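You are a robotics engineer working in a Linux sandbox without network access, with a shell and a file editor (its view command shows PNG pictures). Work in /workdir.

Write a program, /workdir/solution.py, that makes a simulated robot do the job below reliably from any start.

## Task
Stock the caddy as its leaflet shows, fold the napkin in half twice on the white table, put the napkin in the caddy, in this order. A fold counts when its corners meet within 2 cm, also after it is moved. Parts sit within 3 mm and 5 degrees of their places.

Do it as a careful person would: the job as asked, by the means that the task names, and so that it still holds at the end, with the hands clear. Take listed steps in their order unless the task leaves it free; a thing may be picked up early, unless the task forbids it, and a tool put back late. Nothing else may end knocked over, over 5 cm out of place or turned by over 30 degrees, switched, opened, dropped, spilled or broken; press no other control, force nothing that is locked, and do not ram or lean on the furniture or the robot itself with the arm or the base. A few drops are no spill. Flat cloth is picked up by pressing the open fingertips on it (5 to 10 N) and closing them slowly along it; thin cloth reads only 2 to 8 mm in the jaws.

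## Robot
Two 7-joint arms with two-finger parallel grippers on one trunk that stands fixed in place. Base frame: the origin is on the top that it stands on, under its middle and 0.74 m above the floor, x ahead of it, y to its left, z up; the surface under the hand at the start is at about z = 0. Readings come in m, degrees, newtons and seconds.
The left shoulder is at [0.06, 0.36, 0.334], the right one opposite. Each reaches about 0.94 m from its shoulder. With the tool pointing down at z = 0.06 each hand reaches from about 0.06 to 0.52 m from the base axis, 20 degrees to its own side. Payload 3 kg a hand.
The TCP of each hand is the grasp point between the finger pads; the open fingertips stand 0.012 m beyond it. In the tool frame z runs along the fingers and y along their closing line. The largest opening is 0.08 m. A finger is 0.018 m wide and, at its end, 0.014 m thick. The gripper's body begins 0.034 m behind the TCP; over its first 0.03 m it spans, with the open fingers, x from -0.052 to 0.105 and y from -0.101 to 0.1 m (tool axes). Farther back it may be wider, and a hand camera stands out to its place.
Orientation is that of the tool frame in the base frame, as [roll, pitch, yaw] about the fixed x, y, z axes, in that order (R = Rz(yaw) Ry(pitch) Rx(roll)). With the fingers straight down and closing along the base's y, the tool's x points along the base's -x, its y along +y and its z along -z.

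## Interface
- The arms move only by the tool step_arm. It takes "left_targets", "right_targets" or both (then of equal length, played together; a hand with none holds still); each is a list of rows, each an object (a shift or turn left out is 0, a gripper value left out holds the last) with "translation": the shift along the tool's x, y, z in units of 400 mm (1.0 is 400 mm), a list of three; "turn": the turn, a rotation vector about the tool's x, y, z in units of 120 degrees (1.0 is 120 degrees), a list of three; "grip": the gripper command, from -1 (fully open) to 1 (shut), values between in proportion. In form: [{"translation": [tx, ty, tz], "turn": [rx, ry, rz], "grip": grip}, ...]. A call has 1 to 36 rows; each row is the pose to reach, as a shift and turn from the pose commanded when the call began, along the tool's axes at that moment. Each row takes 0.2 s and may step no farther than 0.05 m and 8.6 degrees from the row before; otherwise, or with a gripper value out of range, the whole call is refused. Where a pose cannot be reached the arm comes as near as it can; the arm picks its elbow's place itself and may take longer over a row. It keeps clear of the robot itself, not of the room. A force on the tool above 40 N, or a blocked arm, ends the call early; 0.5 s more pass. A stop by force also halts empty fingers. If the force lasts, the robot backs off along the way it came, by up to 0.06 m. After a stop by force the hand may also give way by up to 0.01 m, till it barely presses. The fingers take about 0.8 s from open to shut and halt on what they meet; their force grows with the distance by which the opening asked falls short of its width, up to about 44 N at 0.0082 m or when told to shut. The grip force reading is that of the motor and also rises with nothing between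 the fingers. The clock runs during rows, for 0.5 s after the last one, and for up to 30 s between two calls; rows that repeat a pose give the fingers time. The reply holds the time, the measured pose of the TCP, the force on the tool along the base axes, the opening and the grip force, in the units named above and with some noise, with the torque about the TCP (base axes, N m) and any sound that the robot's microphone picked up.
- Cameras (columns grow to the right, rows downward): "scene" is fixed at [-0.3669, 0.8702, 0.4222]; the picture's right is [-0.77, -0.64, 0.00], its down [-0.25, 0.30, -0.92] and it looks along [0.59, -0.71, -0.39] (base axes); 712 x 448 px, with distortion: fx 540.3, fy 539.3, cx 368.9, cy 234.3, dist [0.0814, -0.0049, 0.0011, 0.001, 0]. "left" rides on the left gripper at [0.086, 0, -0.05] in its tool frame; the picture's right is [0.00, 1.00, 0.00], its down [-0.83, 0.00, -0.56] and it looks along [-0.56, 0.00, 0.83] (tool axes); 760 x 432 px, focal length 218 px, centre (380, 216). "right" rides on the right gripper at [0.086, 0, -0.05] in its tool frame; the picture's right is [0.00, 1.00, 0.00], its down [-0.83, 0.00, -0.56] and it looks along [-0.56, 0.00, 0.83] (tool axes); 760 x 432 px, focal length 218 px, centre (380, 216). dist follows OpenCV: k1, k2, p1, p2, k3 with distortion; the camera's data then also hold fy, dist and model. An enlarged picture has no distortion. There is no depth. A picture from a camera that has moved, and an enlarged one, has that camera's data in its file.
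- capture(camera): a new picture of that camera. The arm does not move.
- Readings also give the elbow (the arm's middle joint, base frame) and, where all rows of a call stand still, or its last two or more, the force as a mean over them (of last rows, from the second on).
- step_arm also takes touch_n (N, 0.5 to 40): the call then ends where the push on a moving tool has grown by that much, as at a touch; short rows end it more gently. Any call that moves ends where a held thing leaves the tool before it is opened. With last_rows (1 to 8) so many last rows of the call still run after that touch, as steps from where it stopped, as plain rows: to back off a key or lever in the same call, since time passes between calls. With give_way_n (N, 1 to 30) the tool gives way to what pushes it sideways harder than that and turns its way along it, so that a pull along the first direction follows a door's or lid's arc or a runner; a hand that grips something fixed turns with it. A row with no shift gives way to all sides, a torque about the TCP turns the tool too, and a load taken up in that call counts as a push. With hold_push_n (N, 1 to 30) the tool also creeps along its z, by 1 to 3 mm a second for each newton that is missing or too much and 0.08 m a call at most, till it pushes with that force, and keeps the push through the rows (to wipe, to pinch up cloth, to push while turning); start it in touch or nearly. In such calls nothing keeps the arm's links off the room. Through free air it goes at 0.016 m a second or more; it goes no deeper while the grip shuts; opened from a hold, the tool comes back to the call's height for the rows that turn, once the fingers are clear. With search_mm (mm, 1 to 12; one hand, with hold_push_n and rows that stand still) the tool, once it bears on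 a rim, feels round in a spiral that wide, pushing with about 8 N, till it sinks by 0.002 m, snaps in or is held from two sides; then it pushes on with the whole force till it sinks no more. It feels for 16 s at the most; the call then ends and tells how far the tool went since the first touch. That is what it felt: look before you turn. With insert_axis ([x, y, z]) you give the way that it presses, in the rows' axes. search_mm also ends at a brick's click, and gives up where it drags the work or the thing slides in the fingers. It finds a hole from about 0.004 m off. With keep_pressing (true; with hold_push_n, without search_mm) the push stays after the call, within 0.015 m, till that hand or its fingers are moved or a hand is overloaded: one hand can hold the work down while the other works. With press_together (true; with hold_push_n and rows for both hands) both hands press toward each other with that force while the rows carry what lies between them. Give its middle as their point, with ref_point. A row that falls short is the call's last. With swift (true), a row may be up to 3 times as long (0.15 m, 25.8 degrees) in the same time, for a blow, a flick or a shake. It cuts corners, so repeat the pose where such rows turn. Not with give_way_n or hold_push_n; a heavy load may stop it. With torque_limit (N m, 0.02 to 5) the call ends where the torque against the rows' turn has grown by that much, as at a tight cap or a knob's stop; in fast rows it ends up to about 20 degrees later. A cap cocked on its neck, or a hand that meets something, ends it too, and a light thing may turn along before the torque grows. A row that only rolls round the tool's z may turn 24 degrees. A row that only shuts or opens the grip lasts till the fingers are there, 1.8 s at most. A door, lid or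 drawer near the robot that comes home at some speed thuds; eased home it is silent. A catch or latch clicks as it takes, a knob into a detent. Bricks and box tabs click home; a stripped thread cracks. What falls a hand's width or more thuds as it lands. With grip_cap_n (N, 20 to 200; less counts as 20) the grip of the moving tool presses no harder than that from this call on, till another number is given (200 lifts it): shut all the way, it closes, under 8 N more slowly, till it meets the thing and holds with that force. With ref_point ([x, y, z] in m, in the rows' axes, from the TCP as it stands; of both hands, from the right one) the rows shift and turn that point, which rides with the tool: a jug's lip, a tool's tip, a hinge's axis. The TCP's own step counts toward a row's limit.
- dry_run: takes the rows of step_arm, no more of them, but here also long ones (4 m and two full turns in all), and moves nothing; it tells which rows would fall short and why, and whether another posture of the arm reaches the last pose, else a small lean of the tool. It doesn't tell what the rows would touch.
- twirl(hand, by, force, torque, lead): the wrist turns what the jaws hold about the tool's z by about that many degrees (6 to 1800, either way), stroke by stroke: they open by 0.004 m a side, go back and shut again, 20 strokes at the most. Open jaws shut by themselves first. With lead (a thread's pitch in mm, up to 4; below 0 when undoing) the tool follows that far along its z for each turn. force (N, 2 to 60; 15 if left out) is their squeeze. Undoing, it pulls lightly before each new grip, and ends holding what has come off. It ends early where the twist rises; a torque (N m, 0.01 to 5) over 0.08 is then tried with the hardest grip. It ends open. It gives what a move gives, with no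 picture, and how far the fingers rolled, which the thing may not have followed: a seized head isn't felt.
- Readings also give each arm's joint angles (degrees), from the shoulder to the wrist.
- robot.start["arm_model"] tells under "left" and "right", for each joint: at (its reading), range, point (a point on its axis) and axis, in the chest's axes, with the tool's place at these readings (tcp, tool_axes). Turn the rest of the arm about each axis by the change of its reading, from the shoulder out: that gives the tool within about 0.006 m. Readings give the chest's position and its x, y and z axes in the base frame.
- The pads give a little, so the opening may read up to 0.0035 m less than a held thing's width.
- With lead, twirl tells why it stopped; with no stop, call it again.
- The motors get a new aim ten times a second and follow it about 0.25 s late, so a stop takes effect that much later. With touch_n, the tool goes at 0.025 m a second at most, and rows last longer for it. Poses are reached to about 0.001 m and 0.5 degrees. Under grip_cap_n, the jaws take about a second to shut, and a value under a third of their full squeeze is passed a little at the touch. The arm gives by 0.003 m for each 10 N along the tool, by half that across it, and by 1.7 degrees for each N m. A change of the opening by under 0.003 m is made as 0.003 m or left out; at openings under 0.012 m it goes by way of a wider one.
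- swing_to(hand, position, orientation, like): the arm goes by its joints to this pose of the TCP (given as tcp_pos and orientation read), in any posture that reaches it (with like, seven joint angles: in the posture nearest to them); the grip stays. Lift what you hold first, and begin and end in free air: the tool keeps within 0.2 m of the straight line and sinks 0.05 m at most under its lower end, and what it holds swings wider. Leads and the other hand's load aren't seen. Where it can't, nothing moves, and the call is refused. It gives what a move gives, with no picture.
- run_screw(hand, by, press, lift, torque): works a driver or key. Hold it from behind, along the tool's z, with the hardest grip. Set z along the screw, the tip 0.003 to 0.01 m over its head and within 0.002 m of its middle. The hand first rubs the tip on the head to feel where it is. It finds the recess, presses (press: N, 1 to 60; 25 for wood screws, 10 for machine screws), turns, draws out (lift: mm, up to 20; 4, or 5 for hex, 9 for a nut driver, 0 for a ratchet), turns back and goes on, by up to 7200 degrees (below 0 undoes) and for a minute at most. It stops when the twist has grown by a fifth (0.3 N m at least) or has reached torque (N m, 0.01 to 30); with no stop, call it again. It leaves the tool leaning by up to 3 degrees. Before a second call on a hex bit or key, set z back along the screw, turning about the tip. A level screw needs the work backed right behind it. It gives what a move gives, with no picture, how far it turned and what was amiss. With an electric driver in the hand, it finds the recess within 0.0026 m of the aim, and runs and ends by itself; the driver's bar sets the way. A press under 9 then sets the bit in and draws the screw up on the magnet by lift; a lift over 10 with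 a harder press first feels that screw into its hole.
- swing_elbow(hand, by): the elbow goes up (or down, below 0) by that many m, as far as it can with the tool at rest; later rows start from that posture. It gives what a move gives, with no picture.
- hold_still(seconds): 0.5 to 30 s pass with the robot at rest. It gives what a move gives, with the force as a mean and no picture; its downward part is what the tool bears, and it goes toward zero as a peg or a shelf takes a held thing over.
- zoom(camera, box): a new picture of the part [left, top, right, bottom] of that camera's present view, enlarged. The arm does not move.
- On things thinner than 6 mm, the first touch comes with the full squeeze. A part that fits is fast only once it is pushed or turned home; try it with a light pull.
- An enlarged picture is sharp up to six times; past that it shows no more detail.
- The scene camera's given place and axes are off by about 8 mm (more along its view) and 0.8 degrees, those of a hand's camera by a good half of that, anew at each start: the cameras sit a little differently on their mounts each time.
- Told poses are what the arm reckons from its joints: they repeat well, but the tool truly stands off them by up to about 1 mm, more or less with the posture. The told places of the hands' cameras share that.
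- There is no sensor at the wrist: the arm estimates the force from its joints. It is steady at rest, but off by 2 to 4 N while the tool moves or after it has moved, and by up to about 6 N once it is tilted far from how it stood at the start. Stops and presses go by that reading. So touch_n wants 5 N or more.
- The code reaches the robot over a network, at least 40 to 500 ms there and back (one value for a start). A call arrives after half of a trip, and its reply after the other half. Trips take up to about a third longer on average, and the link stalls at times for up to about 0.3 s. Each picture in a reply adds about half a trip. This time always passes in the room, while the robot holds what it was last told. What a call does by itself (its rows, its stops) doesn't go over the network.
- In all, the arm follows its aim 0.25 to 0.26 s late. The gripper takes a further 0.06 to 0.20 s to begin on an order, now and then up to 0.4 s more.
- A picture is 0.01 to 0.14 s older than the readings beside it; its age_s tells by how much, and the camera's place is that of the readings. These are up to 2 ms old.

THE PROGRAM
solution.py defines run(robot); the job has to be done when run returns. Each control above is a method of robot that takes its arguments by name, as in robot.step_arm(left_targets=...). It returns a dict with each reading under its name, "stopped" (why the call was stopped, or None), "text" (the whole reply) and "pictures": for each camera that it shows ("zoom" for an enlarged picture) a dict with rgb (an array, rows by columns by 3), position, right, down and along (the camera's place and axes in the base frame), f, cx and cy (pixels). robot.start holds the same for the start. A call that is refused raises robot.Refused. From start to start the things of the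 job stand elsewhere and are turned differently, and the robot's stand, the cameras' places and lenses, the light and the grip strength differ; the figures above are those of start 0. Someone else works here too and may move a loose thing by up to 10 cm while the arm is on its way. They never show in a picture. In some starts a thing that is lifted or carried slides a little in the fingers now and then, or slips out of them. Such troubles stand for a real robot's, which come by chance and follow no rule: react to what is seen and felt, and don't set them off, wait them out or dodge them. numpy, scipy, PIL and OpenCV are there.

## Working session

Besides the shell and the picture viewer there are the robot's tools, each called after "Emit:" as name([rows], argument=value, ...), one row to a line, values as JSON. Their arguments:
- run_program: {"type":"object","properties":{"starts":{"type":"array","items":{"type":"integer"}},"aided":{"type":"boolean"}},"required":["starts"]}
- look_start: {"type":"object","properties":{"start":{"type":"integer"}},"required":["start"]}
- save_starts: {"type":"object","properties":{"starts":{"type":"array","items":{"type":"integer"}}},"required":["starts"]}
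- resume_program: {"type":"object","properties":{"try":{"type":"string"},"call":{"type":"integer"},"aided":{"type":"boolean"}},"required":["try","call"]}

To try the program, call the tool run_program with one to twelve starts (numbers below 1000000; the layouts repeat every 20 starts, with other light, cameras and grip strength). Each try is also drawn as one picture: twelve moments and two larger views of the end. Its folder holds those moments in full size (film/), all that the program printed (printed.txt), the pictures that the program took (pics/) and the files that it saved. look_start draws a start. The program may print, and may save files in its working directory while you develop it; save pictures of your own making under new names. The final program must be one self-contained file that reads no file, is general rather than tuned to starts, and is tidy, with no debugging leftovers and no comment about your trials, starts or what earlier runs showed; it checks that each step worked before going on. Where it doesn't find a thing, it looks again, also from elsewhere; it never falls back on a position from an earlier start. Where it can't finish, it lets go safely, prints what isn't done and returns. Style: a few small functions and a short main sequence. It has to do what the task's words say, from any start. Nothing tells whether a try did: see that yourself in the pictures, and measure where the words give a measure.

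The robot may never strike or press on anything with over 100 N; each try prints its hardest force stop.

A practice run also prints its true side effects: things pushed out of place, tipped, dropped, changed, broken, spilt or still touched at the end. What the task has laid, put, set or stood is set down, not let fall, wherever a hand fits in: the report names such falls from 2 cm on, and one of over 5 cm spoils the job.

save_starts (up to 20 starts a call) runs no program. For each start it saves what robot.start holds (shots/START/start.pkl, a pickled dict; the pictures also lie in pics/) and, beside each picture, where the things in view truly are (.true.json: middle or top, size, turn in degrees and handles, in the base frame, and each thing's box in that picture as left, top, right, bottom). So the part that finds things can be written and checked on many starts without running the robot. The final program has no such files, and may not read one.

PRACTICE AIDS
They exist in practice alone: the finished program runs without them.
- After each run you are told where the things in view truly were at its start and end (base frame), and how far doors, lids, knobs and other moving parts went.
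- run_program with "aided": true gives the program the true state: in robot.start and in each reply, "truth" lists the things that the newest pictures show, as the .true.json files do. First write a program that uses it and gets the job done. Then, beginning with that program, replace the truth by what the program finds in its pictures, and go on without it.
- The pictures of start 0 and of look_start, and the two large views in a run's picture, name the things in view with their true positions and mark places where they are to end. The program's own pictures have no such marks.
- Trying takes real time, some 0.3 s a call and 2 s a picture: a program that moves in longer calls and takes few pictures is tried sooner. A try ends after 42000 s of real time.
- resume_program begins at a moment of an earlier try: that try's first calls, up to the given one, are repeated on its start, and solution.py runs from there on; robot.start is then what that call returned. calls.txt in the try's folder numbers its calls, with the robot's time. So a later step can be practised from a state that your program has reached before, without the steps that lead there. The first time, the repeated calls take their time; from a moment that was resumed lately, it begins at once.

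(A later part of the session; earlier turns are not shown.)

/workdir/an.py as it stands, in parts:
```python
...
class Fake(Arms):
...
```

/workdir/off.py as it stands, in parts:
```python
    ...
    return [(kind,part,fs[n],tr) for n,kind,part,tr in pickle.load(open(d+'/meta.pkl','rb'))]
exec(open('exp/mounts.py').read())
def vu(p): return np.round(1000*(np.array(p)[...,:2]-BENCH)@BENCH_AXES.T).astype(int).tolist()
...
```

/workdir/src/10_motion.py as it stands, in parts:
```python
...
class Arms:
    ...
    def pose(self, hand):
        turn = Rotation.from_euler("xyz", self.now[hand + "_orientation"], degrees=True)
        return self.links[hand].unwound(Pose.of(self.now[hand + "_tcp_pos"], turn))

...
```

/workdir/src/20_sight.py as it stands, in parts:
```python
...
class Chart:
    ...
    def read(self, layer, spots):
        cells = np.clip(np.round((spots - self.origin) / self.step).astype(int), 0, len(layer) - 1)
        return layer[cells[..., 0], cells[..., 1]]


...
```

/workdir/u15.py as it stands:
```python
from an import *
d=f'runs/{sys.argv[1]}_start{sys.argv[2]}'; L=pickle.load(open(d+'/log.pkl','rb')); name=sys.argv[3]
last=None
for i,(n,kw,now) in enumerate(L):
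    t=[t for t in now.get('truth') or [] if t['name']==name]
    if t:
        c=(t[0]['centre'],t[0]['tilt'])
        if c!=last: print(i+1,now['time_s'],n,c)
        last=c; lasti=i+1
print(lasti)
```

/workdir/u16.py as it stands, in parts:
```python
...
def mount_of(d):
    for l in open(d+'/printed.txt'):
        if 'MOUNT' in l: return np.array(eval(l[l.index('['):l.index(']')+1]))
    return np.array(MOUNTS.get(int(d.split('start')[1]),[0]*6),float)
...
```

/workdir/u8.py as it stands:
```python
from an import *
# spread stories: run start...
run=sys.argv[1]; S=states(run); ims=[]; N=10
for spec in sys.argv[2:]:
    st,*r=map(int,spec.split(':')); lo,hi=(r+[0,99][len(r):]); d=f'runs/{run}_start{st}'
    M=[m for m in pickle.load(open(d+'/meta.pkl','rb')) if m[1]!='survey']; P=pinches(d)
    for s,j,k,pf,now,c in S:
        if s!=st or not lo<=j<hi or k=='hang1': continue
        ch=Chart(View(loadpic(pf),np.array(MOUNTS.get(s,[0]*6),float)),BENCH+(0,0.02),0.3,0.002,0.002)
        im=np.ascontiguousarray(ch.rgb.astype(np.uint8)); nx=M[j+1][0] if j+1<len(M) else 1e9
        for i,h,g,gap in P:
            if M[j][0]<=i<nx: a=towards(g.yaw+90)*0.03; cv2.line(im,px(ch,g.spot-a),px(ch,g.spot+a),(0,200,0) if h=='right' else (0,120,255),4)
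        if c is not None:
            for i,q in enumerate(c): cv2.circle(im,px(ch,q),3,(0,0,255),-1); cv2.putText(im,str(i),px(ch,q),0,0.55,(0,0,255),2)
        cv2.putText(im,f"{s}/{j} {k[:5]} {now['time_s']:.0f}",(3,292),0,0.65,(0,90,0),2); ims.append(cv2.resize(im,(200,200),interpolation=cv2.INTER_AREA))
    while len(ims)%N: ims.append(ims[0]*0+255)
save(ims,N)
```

View /workdir/view/m.jpg

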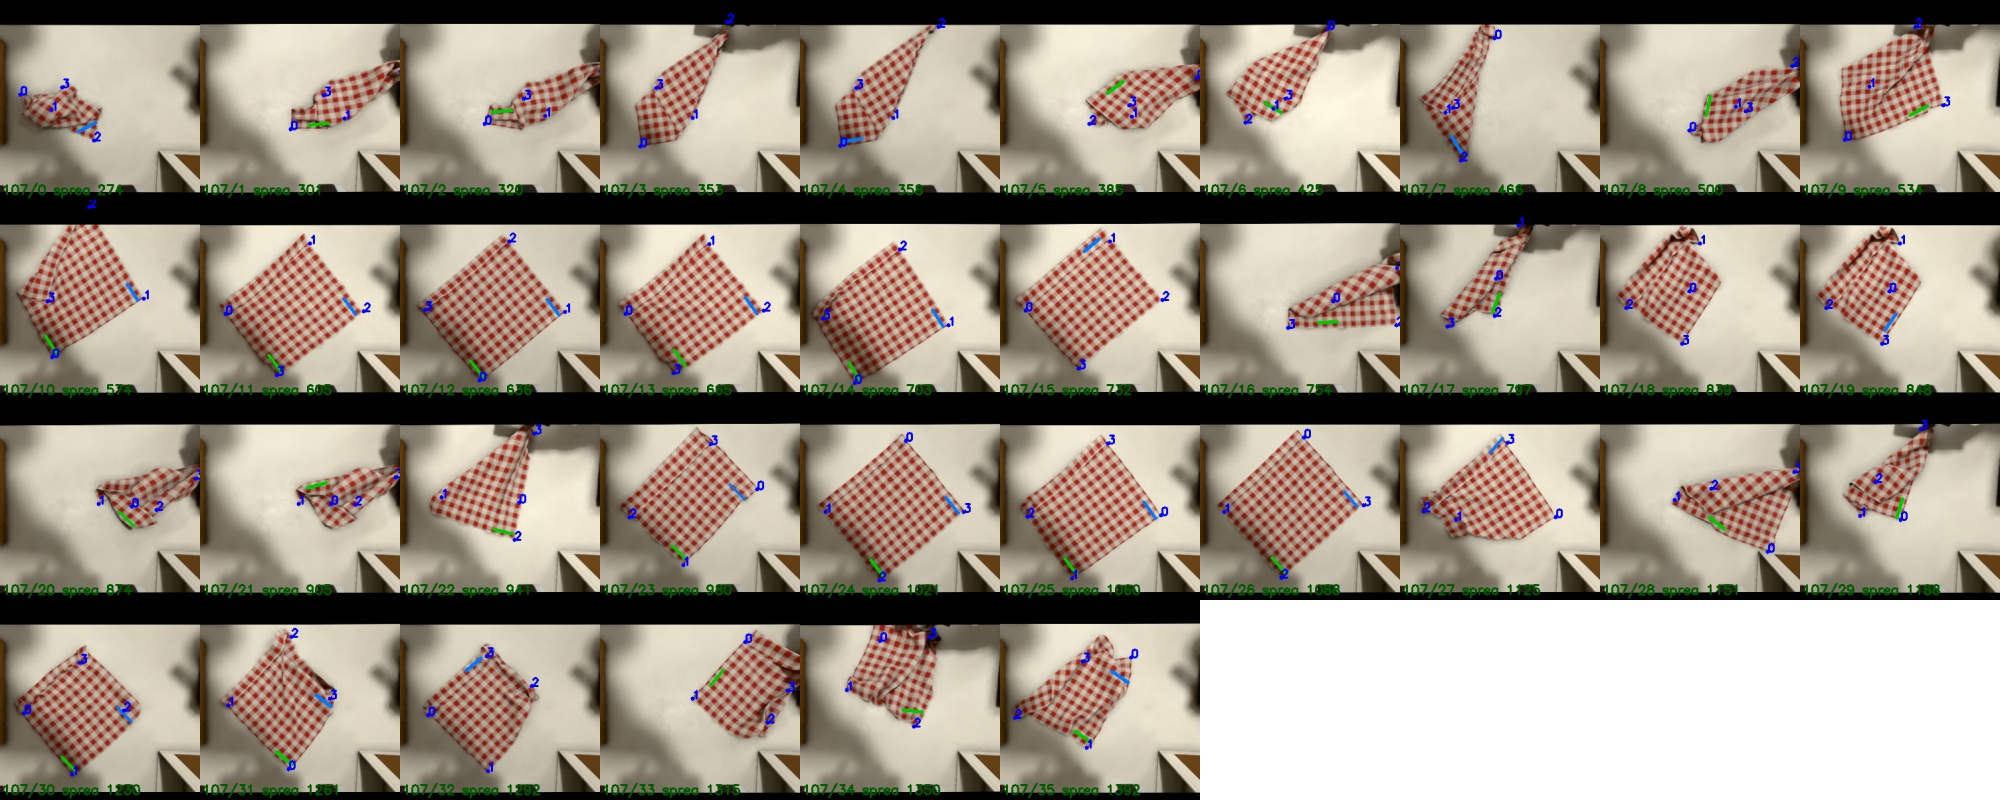

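```bash
cd /workdir && python3 - <<'E'
import re,glob
s=open('exp/mounts.py').read()
print(s[-300:])
add={}
for d in sorted(glob.glob('runs/116_start*')):
    for l in open(d+'/printed.txt'):
        if 'MOUNT' in l: add[int(d.split('start')[1])]=eval(l[l.index('['):l.index(']')+1])
open('exp/mounts.py','a').write(f'MOUNTS.update({add})\n')
E
grep -vE "sighted|lowered|search" runs/116_start107/printed.txt | sed -n 30,140p | cut -c1-150; python3 u8.py 116 109
```

```text
065, -0.00167, -0.00459, 0.00076, -0.00665, -0.00457], 96: [0.00373, -0.00376, 0.00246, 0.00999, 0.00249, 0.0023], 97: [-0.00216, 0.00658, -0.0003, -0.00619, 0.00413, 0.0018], 98: [-0.00282, 0.00169, -0.00334, 0.00507, 0.00098, 0.0005], 99: [-0.00825, -0.00083, 0.00402, -0.0027, 0.00133, 0.00053]})

   reshut [('right', 0.0022, 6.8)]
   pinch ('right', [13, 75], 37, 11, 0.0022, 30) 403
   taut 0.275 [-5, 5]
   T spread [[-96, 217], [-17, -63], [-41, -153], [-18, -16]] z [24  1  5  1] open 0.39 top 0.053
   A0.39 425.2
   pinch ('right', [-22, -62], -31, 33, 0.0022, 33) 436
   taut 0.283 [-4, 4]
   T spread [[-139, 123], [-63, -135], [77, -193], [-60, -109]] z [10  4  1  4] open 0.36 top 0.031
   A0.34 466.4
   pinch ('left', [33, -172], -238, 0, 0.0022, 33) 484
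   T spread [[64, -68], [98, 86], [113, 294], [128, 99]] z [15  1 63  3] open 0.32 top 0.097
   A0.32 499.7
   pinch ('right', [42, 23], 78, 4, 0.0019, 33) 512
   taut 0.310 [-4, 4]
   T spread [[-1, -190], [-76, -29], [-125, 191], [108, 105]] z [ 1  1 32  4] open 0.62 top 0.067
   A0.65 534.2
   pinch ('right', [74, 39], 30, 0, 0.0019, 33) 545
   taut 0.262 [-5, 5]
   T spread [[51, -205], [94, 120], [-223, 170], [-86, -108]] z [2 2 8 8] open 0.8 top 0.02
   A0.80 574.4
   hem [52, -206] [92, 117] 325
   pinch ('right', [20, -184], -57, 0, 0.0022, 33) ('left', [59, 105], -57, 0, 0.0022, 33) 589
   taut 0.303 [-2, 3]
   T spread [[-98, -183], [-98, 148], [162, 140], [142, -183]] z [6 3 1 4] open 0.84 top 0.017
   A0.85 605.2
   shape [267, 330, 291, 330] [4, 10, 6, 7] 10 dg 3
   hem [142, -183] [161, 131] 315
   pinch ('right', [109, -166], -53, 0, 0.0022, 33) ('left', [125, 118], -54, 0, 0.0019, 33) 620
   taut 0.300 [-4, 4]
   T spread [[160, -188], [168, 142], [-103, 151], [-109, -177]] z [ 1  1  8 20] open 0.91 top 0.02
   A0.91 636.5
   shape [296, 331, 297, 336] [0, 6, 1, 3] 6 dg 4
   hem [160, -188] [167, 140] 327
   pinch ('right', [126, -171], -51, 0, 0.0022, 33) ('left', [133, 124], -51, 0, 0.0022, 33) 649
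   taut 0.304 [-3, 3]
   T spread [[-98, -183], [-97, 144], [162, 142], [130, -187]] z [2 2 1 5] open 0.84 top 0.02
   A0.85 665.0
   shape [266, 336, 289, 324] [1, 11, 5, 7] 12 dg -4
   hem [131, -188] [161, 135] 324
   reshut [('left', 0.0022, 5.2)]
   pinch ('right', [107, -142], -55, 0, 0.0019, 33) ('left', [125, 123], -55, 0, 0.0022, 28) 686
   taut 0.274 [-4, 3]
   T spread [[118, -250], [166, 78], [-103, 114], [-93, -198]] z [ 1  1  3 27] open 0.86 top 0.027
   A0.86 702.9
   shape [266, 337, 303, 329] [7, 7, 3, 6] 8 dg 27
   hem [118, -250] [164, 78] 331
   pinch ('right', [87, -229], -58, 0, 0.0019, 33) ('left', [128, 66], -58, 0, 0.0022, 33) 715
   taut 0.312 [-5, 4]
   T spread [[-105, -177], [-103, 151], [133, 159], [131, -166]] z [2 6 1 3] open 0.85 top 0.015
   A0.85 731.8
   shape [274, 331, 278, 334] [0, 4, 3, 0] 6 dg -11
   pinch ('left', [-129, 102], -141, 0, 0.0019, 33) 748
   T spread [[80, 89], [126, 300], [257, 189], [55, -66]] z [ 3 43  1  3] open 0.41 top 0.085
   A0.39 754.5
   reshut [('right', 0.0022, 6.2)]
   pinch ('right', [118, 37], 3, 0, 0.0022, 29) 774
   taut 0.355 [-6, 4]
   T spread [[-44, 47], [-122, 202], [40, -27], [-28, -156]] z [ 9 13  1  1] open 0.26 top 0.053
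   A0.26 796.8
   pinch ('right', [11, 2], 69, 14, 0.0019, 33) 809
   taut 0.270 [-4, 3]
   T spread [[-26, 8], [-117, 123], [-110, -170], [78, -110]] z [1 9 1 1] open 0.52 top 0.039
   A0.55 838.9
   hem [78, -110] [-11, 175] 298
TROUBLE swing_to was refused: it found no way there; nothing moved
TROUBLE a move ended early: out of reach
   T spread [[-26, 8], [-117, 123], [-110, -170], [78, -110]] z [1 9 1 1] open 0.52 top 0.039
   A0.55 847.5
   pinch ('left', [47, -50], -123, 0, 0.0019, 33) 862
   T spread [[89, 77], [21, 5], [146, 126], [148, 276]] z [10  1  2 22] open 0.29 top 0.083
   A0.30 874.1
   reshut [('right', 0.0052, 5.6)]
   pinch ('right', [109, 40], 137, 0, 0.0026, 34) 898
TROUBLE the fingers have caught more than one ply
   T spread [[84, 80], [21, 5], [130, 133], [147, 279]] z [ 4  1  4 21] open 0.27 top 0.083
   A0.29 905.3
   pinch ('right', [11, 83], 17, 13, 0.0022, 33) 918
   taut 0.342 [-4, 4]
   T spread [[56, 55], [-108, -114], [132, -27], [-72, 224]] z [1 1 3 1] open 0.5 top 0.054
   A0.51 941.3
   pinch ('right', [91, -39], -14, 0, 0.0019, 33) 952
   taut 0.313 [-4, 5]
   T spread [[100, 168], [132, -150], [-84, -181], [-95, 147]] z [ 1  1 12  5] open 0.78 top 0.019
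   A0.78 980.4
   shape [261, 322, 253, 337] [4, 3, 5, 6] 8 dg 6
   hem [130, -148] [100, 166] 315
   reshut [('right', 0.0022, 6.5), ('left', 0.0022, 6.2)]
   pinch ('right', [95, -134], -45, 0, 0.0022, 29) ('left', [67, 117], -45, 0, 0.0019, 30) 1004
   taut 0.264 [-5, 3]
   T spread [[-111, 144], [-103, -180], [159, -188], [164, 140]] z [8 2 2 5] open 0.89 top 0.016
   A0.90 1020.6
   shape [295, 329, 296, 330] [2, 5, 1, 2] 4 dg 4
   hem [155, -187] [164, 141] 328
   reshut [('right', 0.007, 0.7), ('left', 0.0056, 0.0)]
   reshut [('left', 0.0022, 3.9)]
   pinch ('right', [125, -169], -52, 0, 0.0019, 33) ('left', [127, 126], -52, 0, 0.0019, 31) 1043
   taut 0.304 [-5, 2]
   T spread [[166, 125], [141, -201], [-88, -184], [-101, 142]] z [1 1 8 2] open 0.85 top 0.017
   A0.87 1059.9
   shape [271, 334, 300, 326] [0, 4, 6, 1] 8 dg 14
   hem [141, -199] [167, 124] 324
   pinch ('right', [109, -180], -54, 0, 0.0019, 33) ('left', [134, 110], -55, 0, 0.0019, 34) 1072
   taut 0.300 [-1, 4]
   T spread [[-122, 145], [-105, -182], [158, -178], [149, 151]] z [2 2 2 1] open 0.9 top 0.008
   A0.90 1088.4
   shape [291, 331, 298, 332] [1, 2, 2, 1] 6 dg 8
   hem [155, -176] [147, 150] 325
   reshut [('left', 0.0022, 6.3)]
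   pinch ('right', [121, -160], -49, 0, 0.0022, 33) ('left', [110, 133], -48, 0, 0.0022, 29) 1109
   taut 0.302 [-5, 4]
   T spread [[161, 111], [-25, -124], [-108, -183], [-105, 143]] z [ 1  1 12  1] open 0.65 top 0.031
```

View /workdir/view/m.jpg

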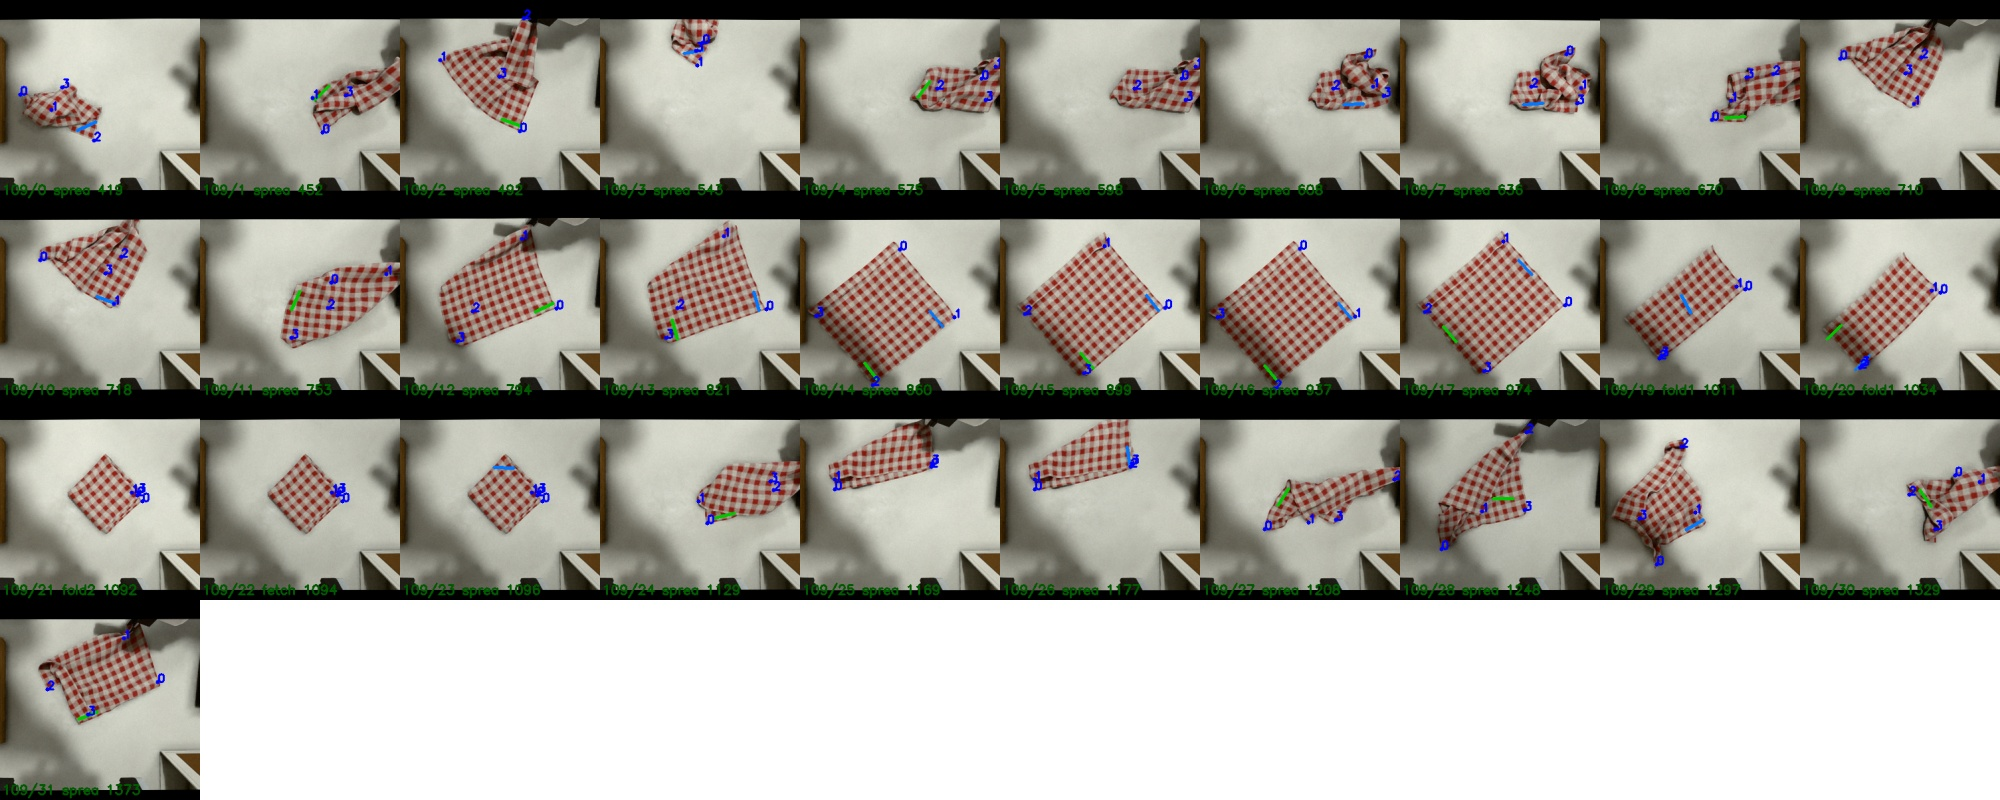

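```bash
cd /workdir && for s in 102 103 104 105 106 108 109 110 111 112 113; do echo "== $s"; grep -vE "sighted|lowered|search" runs/116_start$s/printed.txt | awk '/T hang1/{f=1; print p3; print p4} /shape/{p4=$0} /T spread/{p3=$0} f' | grep -E "T spread|shape|  fold[12] |pinched|down|swept|brushed|GAPS (fold2|TRAY)|TROUBLE|pinch \(" | head -24 | cut -c1-130; done
```

```text
== 102
   T spread [[165, 151], [-102, 143], [-102, -181], [161, -169]] z [ 5 16  3  8] open 0.88 top 0.016
   shape [292, 320, 291, 330] [4, 2, 2, 3] 7 dg -13
   fold1 [[77,142],[71,144],[76,-185],[76,-181]] [ 6  4  1 11] 0.016
   shape [163, 325, 160, 335] [2, 3, 1, 1] 8 dg -1
   fold1 [[77,120],[72,122],[96,-208],[96,-203]] [ 6  4  1 12] 0.016
   shape [165, 328, 160, 325] [1, 6, 1, 0] 7 dg 0
   pinch ('right', [-38, -176], 44, 0, 0.0026, 20) ('left', [83, -170], 44, 33, 0.0112, 23) 942
   pinched [[81,116],[75,119],[95,-172],[93,-174]] [ 6  4  1 12] 0.033
   down [[82,115],[76,117],[81,70],[75,72]] [ 5  4 13 21] 0.047
   swept [[81,116],[76,117],[81,84],[80,111]] [ 3  2 20 17] 0.023
   brushed [[82,115],[76,117],[80,113],[79,120]] [ 3  2 14  6] 0.014
   brushed [[82,115],[76,117],[80,113],[79,120]] [ 3  2 14  6] 0.014
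   fold2 [[82,115],[76,117],[80,113],[79,120]] [ 3  2 14  6] 0.014
   GAPS fold2 {'01': 6, '02': 11, '03': 7, '12': 13, '13': 5, '23': 11}
   shape [167, 163, 164, 165] [2, 3, 2, 1] 5 dg 4
   shape [166, 165, 166, 168] [2, 4, 1, 2] 4 dg 5
   pinch ('right', [15, 39], 80, 14, 0.0016, 23) 1013
   GAPS TRAY {'01': 3, '02': 12, '03': 6, '12': 14, '13': 5, '23': 10}
   shape [160, 166, 165, 165] [4, 4, 3, 13] 9 dg 10
== 103
   T spread [[-102, -211], [-102, 115], [164, 119], [168, -211]] z [2 4 1 1] open 0.92 top 0.01
   shape [300, 334, 298, 331] [2, 4, 4, 3] 5 dg 3
   fold1 [[70,-186],[74,146],[78,145],[78,-184]] [1 1 1 1] 0.014
   shape [166, 331, 166, 338] [1, 3, 3, 1] 7 dg 3
   fold1 [[93,-208],[76,124],[78,124],[102,-205]] [1 1 2 2] 0.011
   shape [166, 334, 164, 329] [2, 5, 6, 0] 5 dg 1
   pinch ('right', [-38, -179], 44, 0, 0.0046, 23) ('left', [81, -172], 44, 33, 0.0108, 21) 699
   pinched [[93,-179],[79,120],[80,119],[94,-178]] [2 1 2 7] 0.021
   down [[81,70],[79,120],[80,119],[82,73]] [18  1  1 23] 0.035
   swept [[80,102],[79,120],[80,119],[84,112]] [23  1  1 19] 0.023
   brushed [[82,116],[79,120],[80,119],[85,120]] [15  1  1 10] 0.015
   brushed [[82,116],[79,120],[80,119],[85,120]] [15  1  1 10] 0.015
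   fold2 [[82,116],[79,120],[80,119],[85,120]] [14  1  1 10] 0.014
   GAPS fold2 {'01': 13, '02': 13, '03': 5, '12': 2, '13': 10, '23': 9}
   shape [168, 165, 170, 168] [11, 4, 1, 8] 10 dg 8
   shape [167, 165, 171, 170] [12, 4, 1, 9] 12 dg 8
   pinch ('right', [16, 35], 80, 14, 0.0018, 23) 787
   GAPS TRAY {'01': 18, '02': 15, '03': 8, '12': 4, '13': 10, '23': 8}
   shape [161, 162, 164, 149] [2, 4, 4, 2] 9 dg 2
== 104
   T spread [[-102, -179], [-105, 150], [162, 155], [169, -174]] z [3 7 1 1] open 0.91 top 0.007
   shape [299, 335, 296, 330] [1, 3, 7, 1] 6 dg -3
   fold1 [[73,-185],[71,144],[74,146],[79,-184]] [1 1 2 1] 0.014
   shape [167, 333, 165, 338] [1, 4, 4, 0] 7 dg 6
   fold1 [[96,-207],[76,123],[77,125],[102,-205]] [1 1 2 1] 0.009
   shape [166, 335, 164, 329] [0, 5, 6, 2] 5 dg 5
   pinch ('right', [-37, -179], 44, 0, 0.0035, 39) ('left', [82, -175], 44, 33, 0.0034, 38) 557
   pinched [[94,-174],[78,120],[80,121],[98,-175]] [1 1 2 4] 0.021
   down [[81,76],[78,120],[80,121],[83,76]] [15  1  2 19] 0.034
   swept [[82,105],[78,120],[80,121],[84,116]] [20  1  2 16] 0.02
   brushed [[81,116],[78,120],[80,121],[83,121]] [14  1  2 12] 0.015
   brushed [[81,116],[78,120],[80,121],[83,121]] [14  1  2 12] 0.015
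   fold2 [[81,116],[78,120],[80,121],[83,121]] [14  1  2 12] 0.014
   GAPS fold2 {'01': 13, '02': 13, '03': 5, '12': 2, '13': 12, '23': 10}
   shape [167, 168, 169, 170] [11, 3, 0, 6] 10 dg 5
   shape [167, 169, 171, 172] [12, 3, 1, 8] 12 dg 8
   pinch ('right', [17, 37], 80, 14, 0.0019, 39) 637
   GAPS TRAY {'01': 15, '02': 14, '03': 6, '12': 1, '13': 11, '23': 10}
   shape [162, 159, 165, 157] [9, 2, 7, 2] 6 dg -3
== 105
   T spread [[-105, -176], [-104, 155], [166, 160], [149, -157]] z [4 2 1 1] open 0.91 top 0.007
   shape [297, 334, 294, 332] [1, 11, 3, 1] 10 dg -5
   fold1 [[73,-189],[72,143],[77,147],[70,-176]] [1 1 1 2] 0.013
   shape [165, 335, 166, 336] [0, 4, 1, 1] 8 dg 5
   fold1 [[101,-206],[74,126],[77,130],[97,-194]] [1 1 1 2] 0.012
   shape [165, 338, 164, 328] [0, 5, 4, 1] 6 dg 3
   pinch ('right', [-35, -178], 45, 0, 0.0045, 25) ('left', [86, -174], 45, 33, 0.0025, 26) 943
   pinched [[97,-173],[77,122],[81,126],[86,-174]] [ 1  1  1 16] 0.032
   down [[79,80],[77,120],[81,124],[68,84]] [15  1  1 30] 0.045
   swept [[80,114],[77,120],[81,126],[71,114]] [17  1  2 12] 0.02
   brushed [[80,117],[77,120],[81,125],[73,119]] [14  1  2 12] 0.017
   brushed [[81,118],[77,120],[81,125],[73,119]] [14  1  2 12] 0.016
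   fold2 [[81,118],[77,120],[81,125],[73,119]] [14  1  2 12] 0.016
   GAPS fold2 {'01': 13, '02': 14, '03': 7, '12': 6, '13': 11, '23': 14}
   shape [169, 167, 168, 168] [13, 3, 2, 4] 10 dg 5
   shape [168, 167, 170, 170] [14, 3, 1, 5] 12 dg 6
   pinch ('right', [15, 35], 81, 14, 0.002, 24) 1013
   GAPS TRAY {'01': 16, '02': 16, '03': 7, '12': 1, '13': 18, '23': 19}
   shape [160, 160, 161, 153] [5, 3, 3, 1] 6 dg 6
== 106
   T spread [[-111, -172], [-102, 149], [167, 152], [165, -178]] z [31  2  1  2] open 0.91 top 0.031
   shape [297, 335, 297, 329] [4, 4, 4, 3] 7 dg -4
   fold1 [[71,-192],[74,141],[78,144],[77,-186]] [1 1 1 3] 0.013
   shape [165, 335, 166, 336] [2, 3, 3, 1] 8 dg 2
   fold1 [[98,-211],[78,121],[81,124],[103,-205]] [1 1 1 3] 0.008
   shape [163, 337, 166, 327] [1, 6, 5, 1] 5 dg 1
   pinch ('right', [-35, -178], 44, 0, 0.0046, 20) ('left', [85, -175], 44, 33, 0.0032, 16) 791
   pinched [[95,-175],[82,116],[85,120],[93,-175]] [ 0  1  1 16] 0.031
   down [[82,77],[80,119],[83,122],[80,83]] [13  1  1 28] 0.042
   swept [[80,129],[80,119],[82,123],[76,143]] [15  1  1  1] 0.018
   brushed [[79,140],[80,119],[83,122],[76,149]] [7 1 1 1] 0.016
   brushed [[79,140],[80,119],[82,123],[76,149]] [9 1 1 1] 0.016
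   fold2 [[79,140],[80,119],[82,123],[76,148]] [10  1  1  1] 0.016
   GAPS fold2 {'01': 22, '02': 19, '03': 12, '12': 4, '13': 29, '23': 25}
   shape [168, 176, 166, 177] [2, 4, 1, 5] 6 dg 9
   shape [168, 175, 165, 176] [2, 4, 1, 5] 6 dg 8
   pinch ('right', [13, 31], 80, 15, 0.0018, 20) 871
   GAPS TRAY {'01': 19, '02': 18, '03': 13, '12': 2, '13': 26, '23': 26}
   shape [163, 178, 159, 164] [5, 4, 6, 3] 5 dg -4
== 108
   T spread [[-107, -184], [164, -177], [161, 150], [-104, 143]] z [8 1 1 5] open 0.9 top 0.01
   shape [295, 328, 293, 333] [1, 2, 3, 4] 8 dg -9
   fold1 [[71,-190],[79,-183],[75,144],[72,140]] [1 1 1 1] 0.013
   shape [165, 334, 164, 337] [1, 5, 2, 2] 8 dg 5
   fold1 [[97,-209],[102,-203],[81,126],[77,121]] [1 1 1 1] 0.012
   shape [166, 336, 163, 327] [1, 7, 4, 4] 8 dg 4
   pinch ('right', [-38, -177], 44, 0, 0.0036, 40) ('left', [82, -173], 44, 33, 0.0023, 40) 625
   pinched [[95,-173],[87,-173],[82,123],[79,118]] [ 1 15  2  1] 0.03
   down [[81,79],[72,83],[81,124],[79,118]] [15 29  2  1] 0.043
   swept [[84,107],[76,114],[81,124],[79,118]] [20 14  2  1] 0.021
   brushed [[84,115],[77,115],[81,124],[79,118]] [17 15  2  1] 0.018
   brushed [[83,117],[79,118],[81,124],[79,118]] [16 15  2  1] 0.018
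   fold2 [[83,117],[79,118],[81,124],[79,118]] [16 15  2  1] 0.018
   GAPS fold2 {'01': 4, '02': 15, '03': 15, '12': 14, '13': 13, '23': 6}
   shape [164, 169, 169, 169] [9, 3, 2, 5] 8 dg 7
   shape [164, 170, 169, 170] [10, 4, 1, 7] 9 dg 9
   pinch ('right', [16, 39], 79, 14, 0.0016, 40) 703
   GAPS TRAY {'01': 8, '02': 15, '03': 15, '12': 15, '13': 15, '23': 3}
   shape [160, 161, 168, 155] [1, 1, 10, 1] 7 dg -9
== 109
   T spread [[152, 156], [-115, 135], [-104, -182], [146, -159]] z [ 1 18 10  1] open 0.89 top 0.018
   shape [292, 332, 287, 330] [3, 15, 3, 3] 10 dg -1
   fold1 [[75,139],[52,126],[70,-192],[67,-182]] [1 4 1 2] 0.016
   shape [162, 332, 165, 335] [1, 11, 5, 1] 8 dg 2
   fold1 [[74,123],[54,108],[93,-208],[90,-198]] [1 5 1 2] 0.016
   shape [164, 332, 165, 325] [1, 12, 8, 1] 9 dg 2
   pinch ('right', [-33, -177], 44, 0, 0.0019, 31) ('left', [84, -172], 44, 33, 0.0022, 30) 1063
   pinched [[95,111],[60,104],[80,-172],[78,-172]] [ 1  9  1 15] 0.031
   down [[97,112],[60,104],[68,75],[65,79]] [ 3  8 15 29] 0.044
   swept [[97,111],[58,104],[74,60],[66,117]] [ 1  2  5 16] 0.035
   brushed [[98,111],[58,104],[76,110],[70,120]] [ 1  1 16 15] 0.021
   brushed [[98,111],[58,104],[76,110],[70,120]] [ 1  1 15 15] 0.023
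   fold2 [[98,111],[58,104],[76,110],[70,120]] [ 1  1 15 15] 0.023
   GAPS fold2 {'01': 40, '02': 26, '03': 33, '12': 23, '13': 24, '23': 11}
   shape [169, 173, 179, 167] [3, 10, 17, 1] 13 dg 8
TROUBLE the napkin does not lie straight
   T spread [[98, 111], [58, 104], [76, 110], [70, 120]] z [ 1  1 15 15] open 0.27 top 0.023
   pinch ('left', [-52, 88], -2, 0, 0.0019, 35) 1114
   T spread [[81, -13], [13, 8], [133, 205], [106, 212]] z [ 2  4  1 12] open 0.34 top 0.082
   pinch ('right', [97, 43], 14, 0, 0.0022, 36) 1143
   T spread [[-136, -114], [-159, -95], [-3, 152], [-10, 160]] z [ 1 11 16 15] open 0.33 top 0.053
TROUBLE the napkin cannot be handled where it lies
   T spread [[-137, -115], [-159, -95], [-5, 151], [-10, 160]] z [ 1 11 17 15] open 0.36 top 0.033
   pinch ('left', [-31, 165], -83, 3, 0.0019, 36) 1194
== 110
   T spread [[-109, -176], [162, -175], [164, 155], [-102, 149]] z [2 1 1 9] open 0.91 top 0.01
   shape [298, 331, 298, 331] [2, 2, 3, 1] 9 dg -6
   fold1 [[72,-187],[75,-184],[76,146],[72,143]] [1 1 2 1] 0.012
   shape [166, 333, 166, 338] [0, 3, 3, 1] 8 dg 2
   fold1 [[99,-204],[103,-203],[77,127],[74,124]] [1 1 2 1] 0.009
   shape [165, 334, 166, 328] [1, 5, 4, 1] 7 dg 2
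   pinch ('right', [-35, -180], 45, 0, 0.0041, 26) ('left', [85, -172], 45, 33, 0.0038, 22) 614
   pinched [[97,-171],[99,-172],[80,123],[77,121]] [1 5 2 1] 0.021
   down [[81,78],[83,78],[80,123],[77,121]] [14 18  3  1] 0.035
   swept [[83,68],[83,70],[80,123],[77,121]] [ 6 22  3  2] 0.022
   brushed [[80,116],[81,125],[80,123],[77,121]] [15  9  3  1] 0.015
   brushed [[80,116],[81,125],[80,123],[77,121]] [15  9  3  1] 0.015
   fold2 [[80,116],[81,125],[80,123],[77,121]] [15  9  3  1] 0.015
   GAPS fold2 {'01': 11, '02': 14, '03': 15, '12': 6, '13': 10, '23': 4}
   shape [166, 168, 169, 168] [10, 2, 1, 3] 9 dg 2
   shape [166, 168, 168, 169] [11, 4, 0, 4] 11 dg 4
   pinch ('right', [16, 37], 80, 14, 0.0018, 22) 704
   GAPS TRAY {'01': 8, '02': 10, '03': 10, '12': 7, '13': 8, '23': 2}
   shape [163, 162, 164, 154] [1, 2, 6, 3] 6 dg -8
== 111
   T spread [[163, 158], [148, -162], [-104, -180], [-105, 147]] z [ 3 20  9  2] open 0.89 top 0.02
   shape [291, 333, 298, 323] [0, 10, 3, 2] 9 dg -14
   fold1 [[78,147],[68,-172],[75,-192],[69,141]] [ 3 21  1  1] 0.021
   shape [163, 337, 166, 334] [1, 6, 4, 0] 8 dg -7
   fold1 [[73,128],[90,-190],[98,-209],[65,121]] [ 3 21  1  1] 0.021
   shape [163, 337, 166, 326] [3, 7, 6, 1] 8 dg -4
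   pinch ('right', [-35, -179], 44, 0, 0.0037, 31) ('left', [84, -172], 44, 33, 0.0024, 31) 760
   pinched [[74,127],[82,-173],[95,-171],[67,120]] [ 3 32  3  1] 0.032
   down [[84,120],[69,88],[82,81],[70,116]] [ 3 43 15  1] 0.043
   swept [[83,121],[75,122],[80,111],[69,118]] [ 2  2 18  1] 0.032
   brushed [[83,121],[75,122],[80,117],[70,119]] [ 2  2 14  1] 0.017
   brushed [[83,121],[75,122],[81,118],[70,119]] [ 2  3 14  1] 0.017
   fold2 [[83,121],[75,122],[81,118],[70,119]] [ 2  2 14  1] 0.017
   GAPS fold2 {'01': 8, '02': 12, '03': 13, '12': 13, '13': 6, '23': 16}
   shape [171, 166, 166, 171] [3, 5, 3, 1] 5 dg 7
   shape [172, 168, 165, 172] [4, 5, 2, 1] 9 dg 5
   pinch ('right', [15, 36], 79, 15, 0.002, 28) 845
   GAPS TRAY {'01': 19, '02': 17, '03': 8, '12': 15, '13': 12, '23': 16}
   shape [161, 171, 175, 169] [1, 4, 3, 3] 10 dg 3
== 112
   T spread [[-104, -177], [163, -170], [155, 157], [-121, 129]] z [11  1  1 27] open 0.9 top 0.027
   shape [296, 326, 294, 333] [1, 1, 1, 2] 6 dg 5
   fold1 [[74,-186],[76,-188],[76,141],[70,142]] [ 1  1 10  7] 0.014
   shape [167, 330, 163, 338] [1, 3, 2, 0] 9 dg 6
   fold1 [[99,-207],[101,-210],[79,120],[72,121]] [ 1  1 10  7] 0.013
   shape [167, 334, 162, 328] [1, 6, 0, 2] 9 dg 7
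   pinch ('right', [-35, -179], 45, 0, 0.004, 22) ('left', [84, -174], 45, 33, 0.0039, 14) 479
   pinched [[100,-172],[98,-174],[81,117],[75,119]] [ 1  2 10  7] 0.022
   down [[78,76],[78,76],[81,116],[74,118]] [15 16 11  9] 0.037
   swept [[80,106],[76,111],[81,118],[75,119]] [15 22  6  5] 0.022
   brushed [[81,112],[75,121],[81,118],[75,119]] [11 18  5  4] 0.018
   brushed [[81,112],[75,121],[81,118],[75,119]] [10 18  6  4] 0.018
   fold2 [[81,112],[75,121],[81,118],[75,119]] [10 18  6  4] 0.018
   GAPS fold2 {'01': 13, '02': 6, '03': 11, '12': 13, '13': 14, '23': 5}
   shape [168, 171, 161, 164] [11, 3, 1, 2] 8 dg -1
   shape [168, 171, 161, 166] [12, 3, 1, 2] 9 dg -2
   pinch ('right', [15, 37], 80, 15, 0.0016, 22) 553
   GAPS TRAY {'01': 13, '02': 6, '03': 10, '12': 10, '13': 9, '23': 5}
   shape [161, 161, 165, 156] [1, 1, 6, 1] 8 dg -3
== 113
   T spread [[-103, -175], [166, -166], [166, 159], [-102, 154]] z [4 1 1 5] open 0.9 top 0.009
   shape [294, 325, 294, 332] [1, 0, 2, 2] 5 dg -9
   fold1 [[69,-188],[76,-184],[76,146],[70,142]] [1 1 5 3] 0.015
   shape [164, 333, 164, 335] [1, 4, 0, 2] 9 dg 4
   fold1 [[98,-205],[104,-201],[77,130],[71,125]] [1 1 5 3] 0.014
   shape [165, 334, 163, 328] [2, 6, 2, 5] 8 dg 3
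   pinch ('right', [-35, -178], 45, 0, 0.0037, 35) ('left', [84, -173], 44, 33, 0.0029, 35) 476
   pinched [[93,-172],[95,-173],[79,127],[74,122]] [1 5 5 3] 0.023
   down [[75,77],[77,78],[81,124],[78,119]] [12 16  6  3] 0.038
   swept [[81,109],[83,118],[81,124],[78,119]] [18 16  4  2] 0.02
   brushed [[80,113],[85,123],[81,124],[78,119]] [15 10  3  2] 0.019
   brushed [[80,113],[85,123],[81,124],[78,119]] [15 10  3  2] 0.018
   fold2 [[80,113],[85,123],[81,124],[78,119]] [15 10  3  2] 0.018
   GAPS fold2 {'01': 12, '02': 16, '03': 14, '12': 7, '13': 11, '23': 6}
   shape [165, 167, 169, 169] [9, 4, 1, 6] 8 dg 8
   shape [164, 168, 170, 173] [9, 4, 2, 8] 9 dg 10
   pinch ('right', [18, 39], 80, 14, 0.0021, 35) 552
   GAPS TRAY {'01': 10, '02': 16, '03': 15, '12': 9, '13': 10, '23': 5}
   shape [162, 159, 158, 157] [7, 3, 3, 3] 10 dg -1
```

```bash
cd /workdir && sed -n 17,50p runs/116_start109/printed.txt | cut -c1-140; python3 u15.py 116 109 "honey pot lid"; python3 u15.py 116 109 "honey pot"; python3 - <<'E'
from an import *
d='runs/116_start102'; L=pickle.load(open(d+'/log.pkl','rb'))
for i in range(190,210):
    n,kw,now=L[i]; a=Fake(now)
    print(i+1,now['time_s'],n,now['left_tcp_pos'],np.round(a.pose('left')[3:]),now['left_finger_gap'],now['left_ft_force'],now['right_finger_gap'],[(t['centre'],t['tilt']) for t in now['truth'] if 'steel' in t['name']][:1],(now['stopped'] or '')[:70])
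E
```

```text
     sighted [ 1.3 -0.1] 0.38/0.38
     sighted [ 0.7 -0.4] 0.61/0.61
     lowered [0 0] 0.0
     sighted [-0.5  0.3] 0.60/0.60
honey pot lid 147.9
     sighted [ 0.8 -0.3] 0.67/0.67
     sighted [0.3 0.2] 0.67/0.67
     lowered [0 0] 5.9
     lowered [-1.3  0. ] 5.8
     lowered [0.7 1.1] 5.9
     lowered [ 0.7 -1.1] 6.0
     lowered [-0.6  1.1] 5.7
     lowered [-0.7 -1.1] 5.8
     lowered [1.3 0. ] 5.8
     lowered [-2.2 -1.3] 5.5
     lowered [0.  2.5] 11.0
     lowered [ 2.2 -1.3] 7.6
     lowered [-2.2  1.2] 11.9
     lowered [-0.  -2.5] 6.0
     lowered [2.2 1.2] 11.5
TROUBLE the honey pot lid does not go into its place
     search 0.53     search 0.09     search 0.59     search 0.52     search 0.56honey pot lid 263.2
     sighted [ 2.  -1.1] 0.42/0.42
     sighted [0.1 0.2] 0.45/0.45
     lowered [0 0] 0.2
     sighted [-0.9  1.6] 0.39/0.39
salt cap 296.6
     sighted [1.6 1.1] 0.42/0.42
     sighted [ 0.1 -0.6] 0.63/0.63
     lowered [0 0] 1.2
     sighted [ 0.3 -0.6] 0.47/0.47
pepper cap 337.0
     sighted [3.3 1.5] 0.53/0.53
     sighted [ 0.  -0.4] 0.72/0.72
1 2.6 swing_to ([0.328, -0.48, 0.021], 0)
89 168.5 step_arm ([0.476, -0.607, 0.083], 0)
90 169.9 step_arm ([0.477, -0.607, 0.075], 0)
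91 172.2 step_arm ([0.477, -0.607, 0.065], 0)
92 173.6 step_arm ([0.475, -0.607, 0.074], 0)
93 174.9 step_arm ([0.476, -0.607, 0.075], 0)
94 176.0 step_arm ([0.475, -0.607, 0.075], 0)
95 178.1 step_arm ([0.476, -0.607, 0.065], 0)
96 179.6 step_arm ([0.477, -0.605, 0.075], 0)
97 180.7 step_arm ([0.478, -0.606, 0.075], 0)
99 184.1 step_arm ([0.477, -0.606, 0.065], 0)
100 185.4 step_arm ([0.477, -0.608, 0.074], 0)
101 187.4 step_arm ([0.478, -0.609, 0.065], 0)
102 188.9 step_arm ([0.476, -0.605, 0.074], 0)
103 190.2 step_arm ([0.476, -0.607, 0.075], 0)
104 191.3 step_arm ([0.476, -0.605, 0.075], 0)
105 193.6 step_arm ([0.476, -0.605, 0.065], 0)
106 195.0 step_arm ([0.476, -0.608, 0.075], 0)
107 197.2 step_arm ([0.477, -0.608, 0.065], 0)
108 198.5 step_arm ([0.478, -0.607, 0.075], 0)
109 200.7 step_arm ([0.478, -0.607, 0.065], 0)
110 202.0 step_arm ([0.475, -0.608, 0.075], 1)
111 203.2 step_arm ([0.474, -0.608, 0.075], 0)
112 204.4 step_arm ([0.475, -0.609, 0.074], 0)
113 206.4 step_arm ([0.476, -0.608, 0.065], 0)
114 207.9 step_arm ([0.476, -0.605, 0.075], 0)
115 209.1 step_arm ([0.477, -0.604, 0.076], 0)
116 211.2 step_arm ([0.477, -0.603, 0.07], 7)
117 212.5 step_arm ([0.479, -0.607, 0.074], 7)
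118 214.6 step_arm ([0.479, -0.607, 0.066], 5)
119 215.9 step_arm ([0.475, -0.605, 0.076], 5)
120 217.6 step_arm ([0.474, -0.604, 0.071], 5)
121 219.0 step_arm ([0.477, -0.609, 0.075], 5)
122 220.2 step_arm ([0.476, -0.608, 0.075], 5)
123 221.4 step_arm ([0.477, -0.608, 0.075], 5)
124 223.6 step_arm ([0.478, -0.609, 0.065], 1)
125 224.9 step_arm ([0.478, -0.606, 0.075], 1)
126 226.3 step_arm ([0.479, -0.605, 0.074], 1)
127 228.1 step_arm ([0.48, -0.605, 0.071], 4)
128 229.2 step_arm ([0.479, -0.605, 0.07], 4)
129 230.4 step_arm ([0.479, -0.605, 0.105], 4)
130 232.7 step_arm ([0.329, -0.478, 0.055], 4)
131 235.6 step_arm ([0.329, -0.48, 0.021], 0)
155 287.1 step_arm ([0.475, -0.607, 0.111], 1)
156 288.7 step_arm ([0.477, -0.607, 0.08], 1)
157 289.9 step_arm ([0.477, -0.609, 0.08], 0)
158 291.1 step_arm ([0.477, -0.608, 0.081], 1)
159 293.8 step_arm ([0.477, -0.607, 0.065], 0)
196 370.7 step_arm ([0.477, -0.607, 0.064], 0)
197 373.4 step_arm ([0.477, -0.607, 0.065], 0)
215 410.4 step_arm ([0.477, -0.608, 0.064], 0)
216 412.6 step_arm ([0.477, -0.608, 0.065], 0)
600
1 2.6 swing_to ([0.328, -0.56, 0.031], 0)
74 140.0 step_arm ([0.476, -0.606, 0.098], 0)
75 141.8 step_arm ([0.477, -0.606, 0.057], 1)
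76 145.0 step_arm ([0.478, -0.607, 0.031], 0)
77 146.6 step_arm ([0.477, -0.606, 0.031], 0)
91 172.2 step_arm ([0.477, -0.607, 0.031], 0)
95 178.1 step_arm ([0.476, -0.607, 0.031], 0)
99 184.1 step_arm ([0.477, -0.606, 0.031], 0)
101 187.4 step_arm ([0.477, -0.608, 0.031], 0)
105 193.6 step_arm ([0.476, -0.606, 0.031], 0)
107 197.2 step_arm ([0.476, -0.607, 0.031], 0)
109 200.7 step_arm ([0.477, -0.607, 0.031], 0)
113 206.4 step_arm ([0.477, -0.608, 0.031], 0)
114 207.9 step_arm ([0.477, -0.607, 0.031], 0)
118 214.6 step_arm ([0.478, -0.607, 0.031], 0)
124 223.6 step_arm ([0.478, -0.608, 0.031], 0)
125 224.9 step_arm ([0.477, -0.608, 0.031], 0)
196 370.7 step_arm ([0.478, -0.608, 0.031], 0)
600
191 262.9 step_arm [0.3298, 0.1401, 0.2502] [-45.   0.  -0.] 0.08 [0.4, -0.7, 1.7] 0.0323 [([0.401, -0.117, 0.22], 88)] 
192 263.7 step_arm [0.3299, 0.1401, 0.2501] [-45.   0.  -0.] 0.08 [0.4, -0.7, 1.6] 0.0323 [([0.399, -0.115, 0.22], 89)] 
193 264.4 step_arm [0.3299, 0.1401, 0.2501] [-45.   0.  -0.] 0.08 [0.5, -0.7, 1.7] 0.0323 [([0.4, -0.117, 0.22], 89)] 
194 269.2 step_arm [0.3998, -0.0781, 0.2197] [  0.  45. -90.] 0.048 [-5.2, -3.5, 2.8] 0.0323 [([0.4, -0.116, 0.22], 89)] 
195 270.8 step_arm [0.4002, -0.1136, 0.2203] [ -0.  45. -90.] 0.048 [-5.1, -2.0, 1.6] 0.0323 [([0.4, -0.116, 0.22], 89)] 
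196 271.5 step_arm [0.4002, -0.1123, 0.22] [  1.  45. -90.] 0.048 [-5.4, -2.3, 1.6] 0.0323 [([0.4, -0.116, 0.22], 89)] 
197 272.3 step_arm [0.4001, -0.1134, 0.2199] [ -0.  45. -90.] 0.048 [-5.4, -3.8, 0.5] 0.0323 [([0.4, -0.116, 0.22], 89)] 
198 273.9 step_arm [0.4, -0.1134, 0.2197] [ -0.  45. -90.] 0.033 [-6.1, -4.1, 0.8] 0.0323 [([0.4, -0.116, 0.22], 89)] 
199 274.9 step_arm [0.4002, -0.1133, 0.22] [ -0.  45. -90.] 0.033 [-5.4, -4.0, 0.8] 0.0483 [([0.4, -0.116, 0.22], 89)] 
200 278.8 step_arm [0.4001, -0.1133, 0.2199] [ -0.  45. -90.] 0.033 [-5.8, -4.0, 0.3] 0.0483 [([0.4, -0.116, 0.22], 89)] 
201 283.2 step_arm [0.3995, -0.1298, 0.2202] [-45.   0.  -0.] 0.033 [0.0, 1.1, 1.7] 0.0483 [([0.399, -0.129, 0.217], 2)] 
202 287.3 step_arm [0.2601, -0.2996, 0.0555] [-45.  -0.   0.] 0.033 [-0.3, -0.6, 0.6] 0.0483 [([0.26, -0.299, 0.052], 2)] 
203 289.9 step_arm [0.2596, -0.3006, 0.0125] [-45.  -0.  -0.] 0.033 [-0.3, -1.3, 0.3] 0.0483 [([0.26, -0.3, 0.009], 2)] stopped in row 9 (left hand): the force on the tool passed its limit a
204 290.9 step_arm [0.2595, -0.3005, 0.0125] [-45.  -0.  -0.] 0.0458 [-0.1, -1.8, 0.9] 0.0483 [([0.26, -0.3, 0.008], 0)] 
205 291.8 step_arm [0.2603, -0.3002, 0.0821] [-45.  -0.  -0.] 0.0461 [-1.0, -0.8, -2.4] 0.0483 [([0.26, -0.3, 0.008], 0)] 
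206 295.2 step_arm [0.3294, 0.1396, 0.2512] [-45.  -0.  -0.] 0.08 [-0.1, -1.3, -1.2] 0.0483 [([0.26, -0.3, 0.008], 0)] 
207 296.3 step_arm [0.3292, 0.1395, 0.2508] [-45.  -0.  -0.] 0.08 [-0.5, -1.6, -0.9] 0.0 [([0.26, -0.3, 0.008], 0)] 
208 297.5 step_arm [0.3292, 0.1395, 0.2508] [-45.  -0.  -0.] 0.08 [-0.4, -1.5, -0.9] 0.0461 [([0.26, -0.3, 0.008], 0)] 
209 298.2 step_arm [0.3291, 0.1395, 0.2508] [-45.  -0.  -0.] 0.08 [-0.6, -1.5, -0.9] 0.0461 [([0.26, -0.3, 0.008], 0)] 
210 299.8 step_arm [0.3292, 0.1396, 0.2508] [-45.  -0.  -0.] 0.08 [-0.6, -1.5, -0.9] 0.0461 [([0.26, -0.3, 0.008], 0)] 
```

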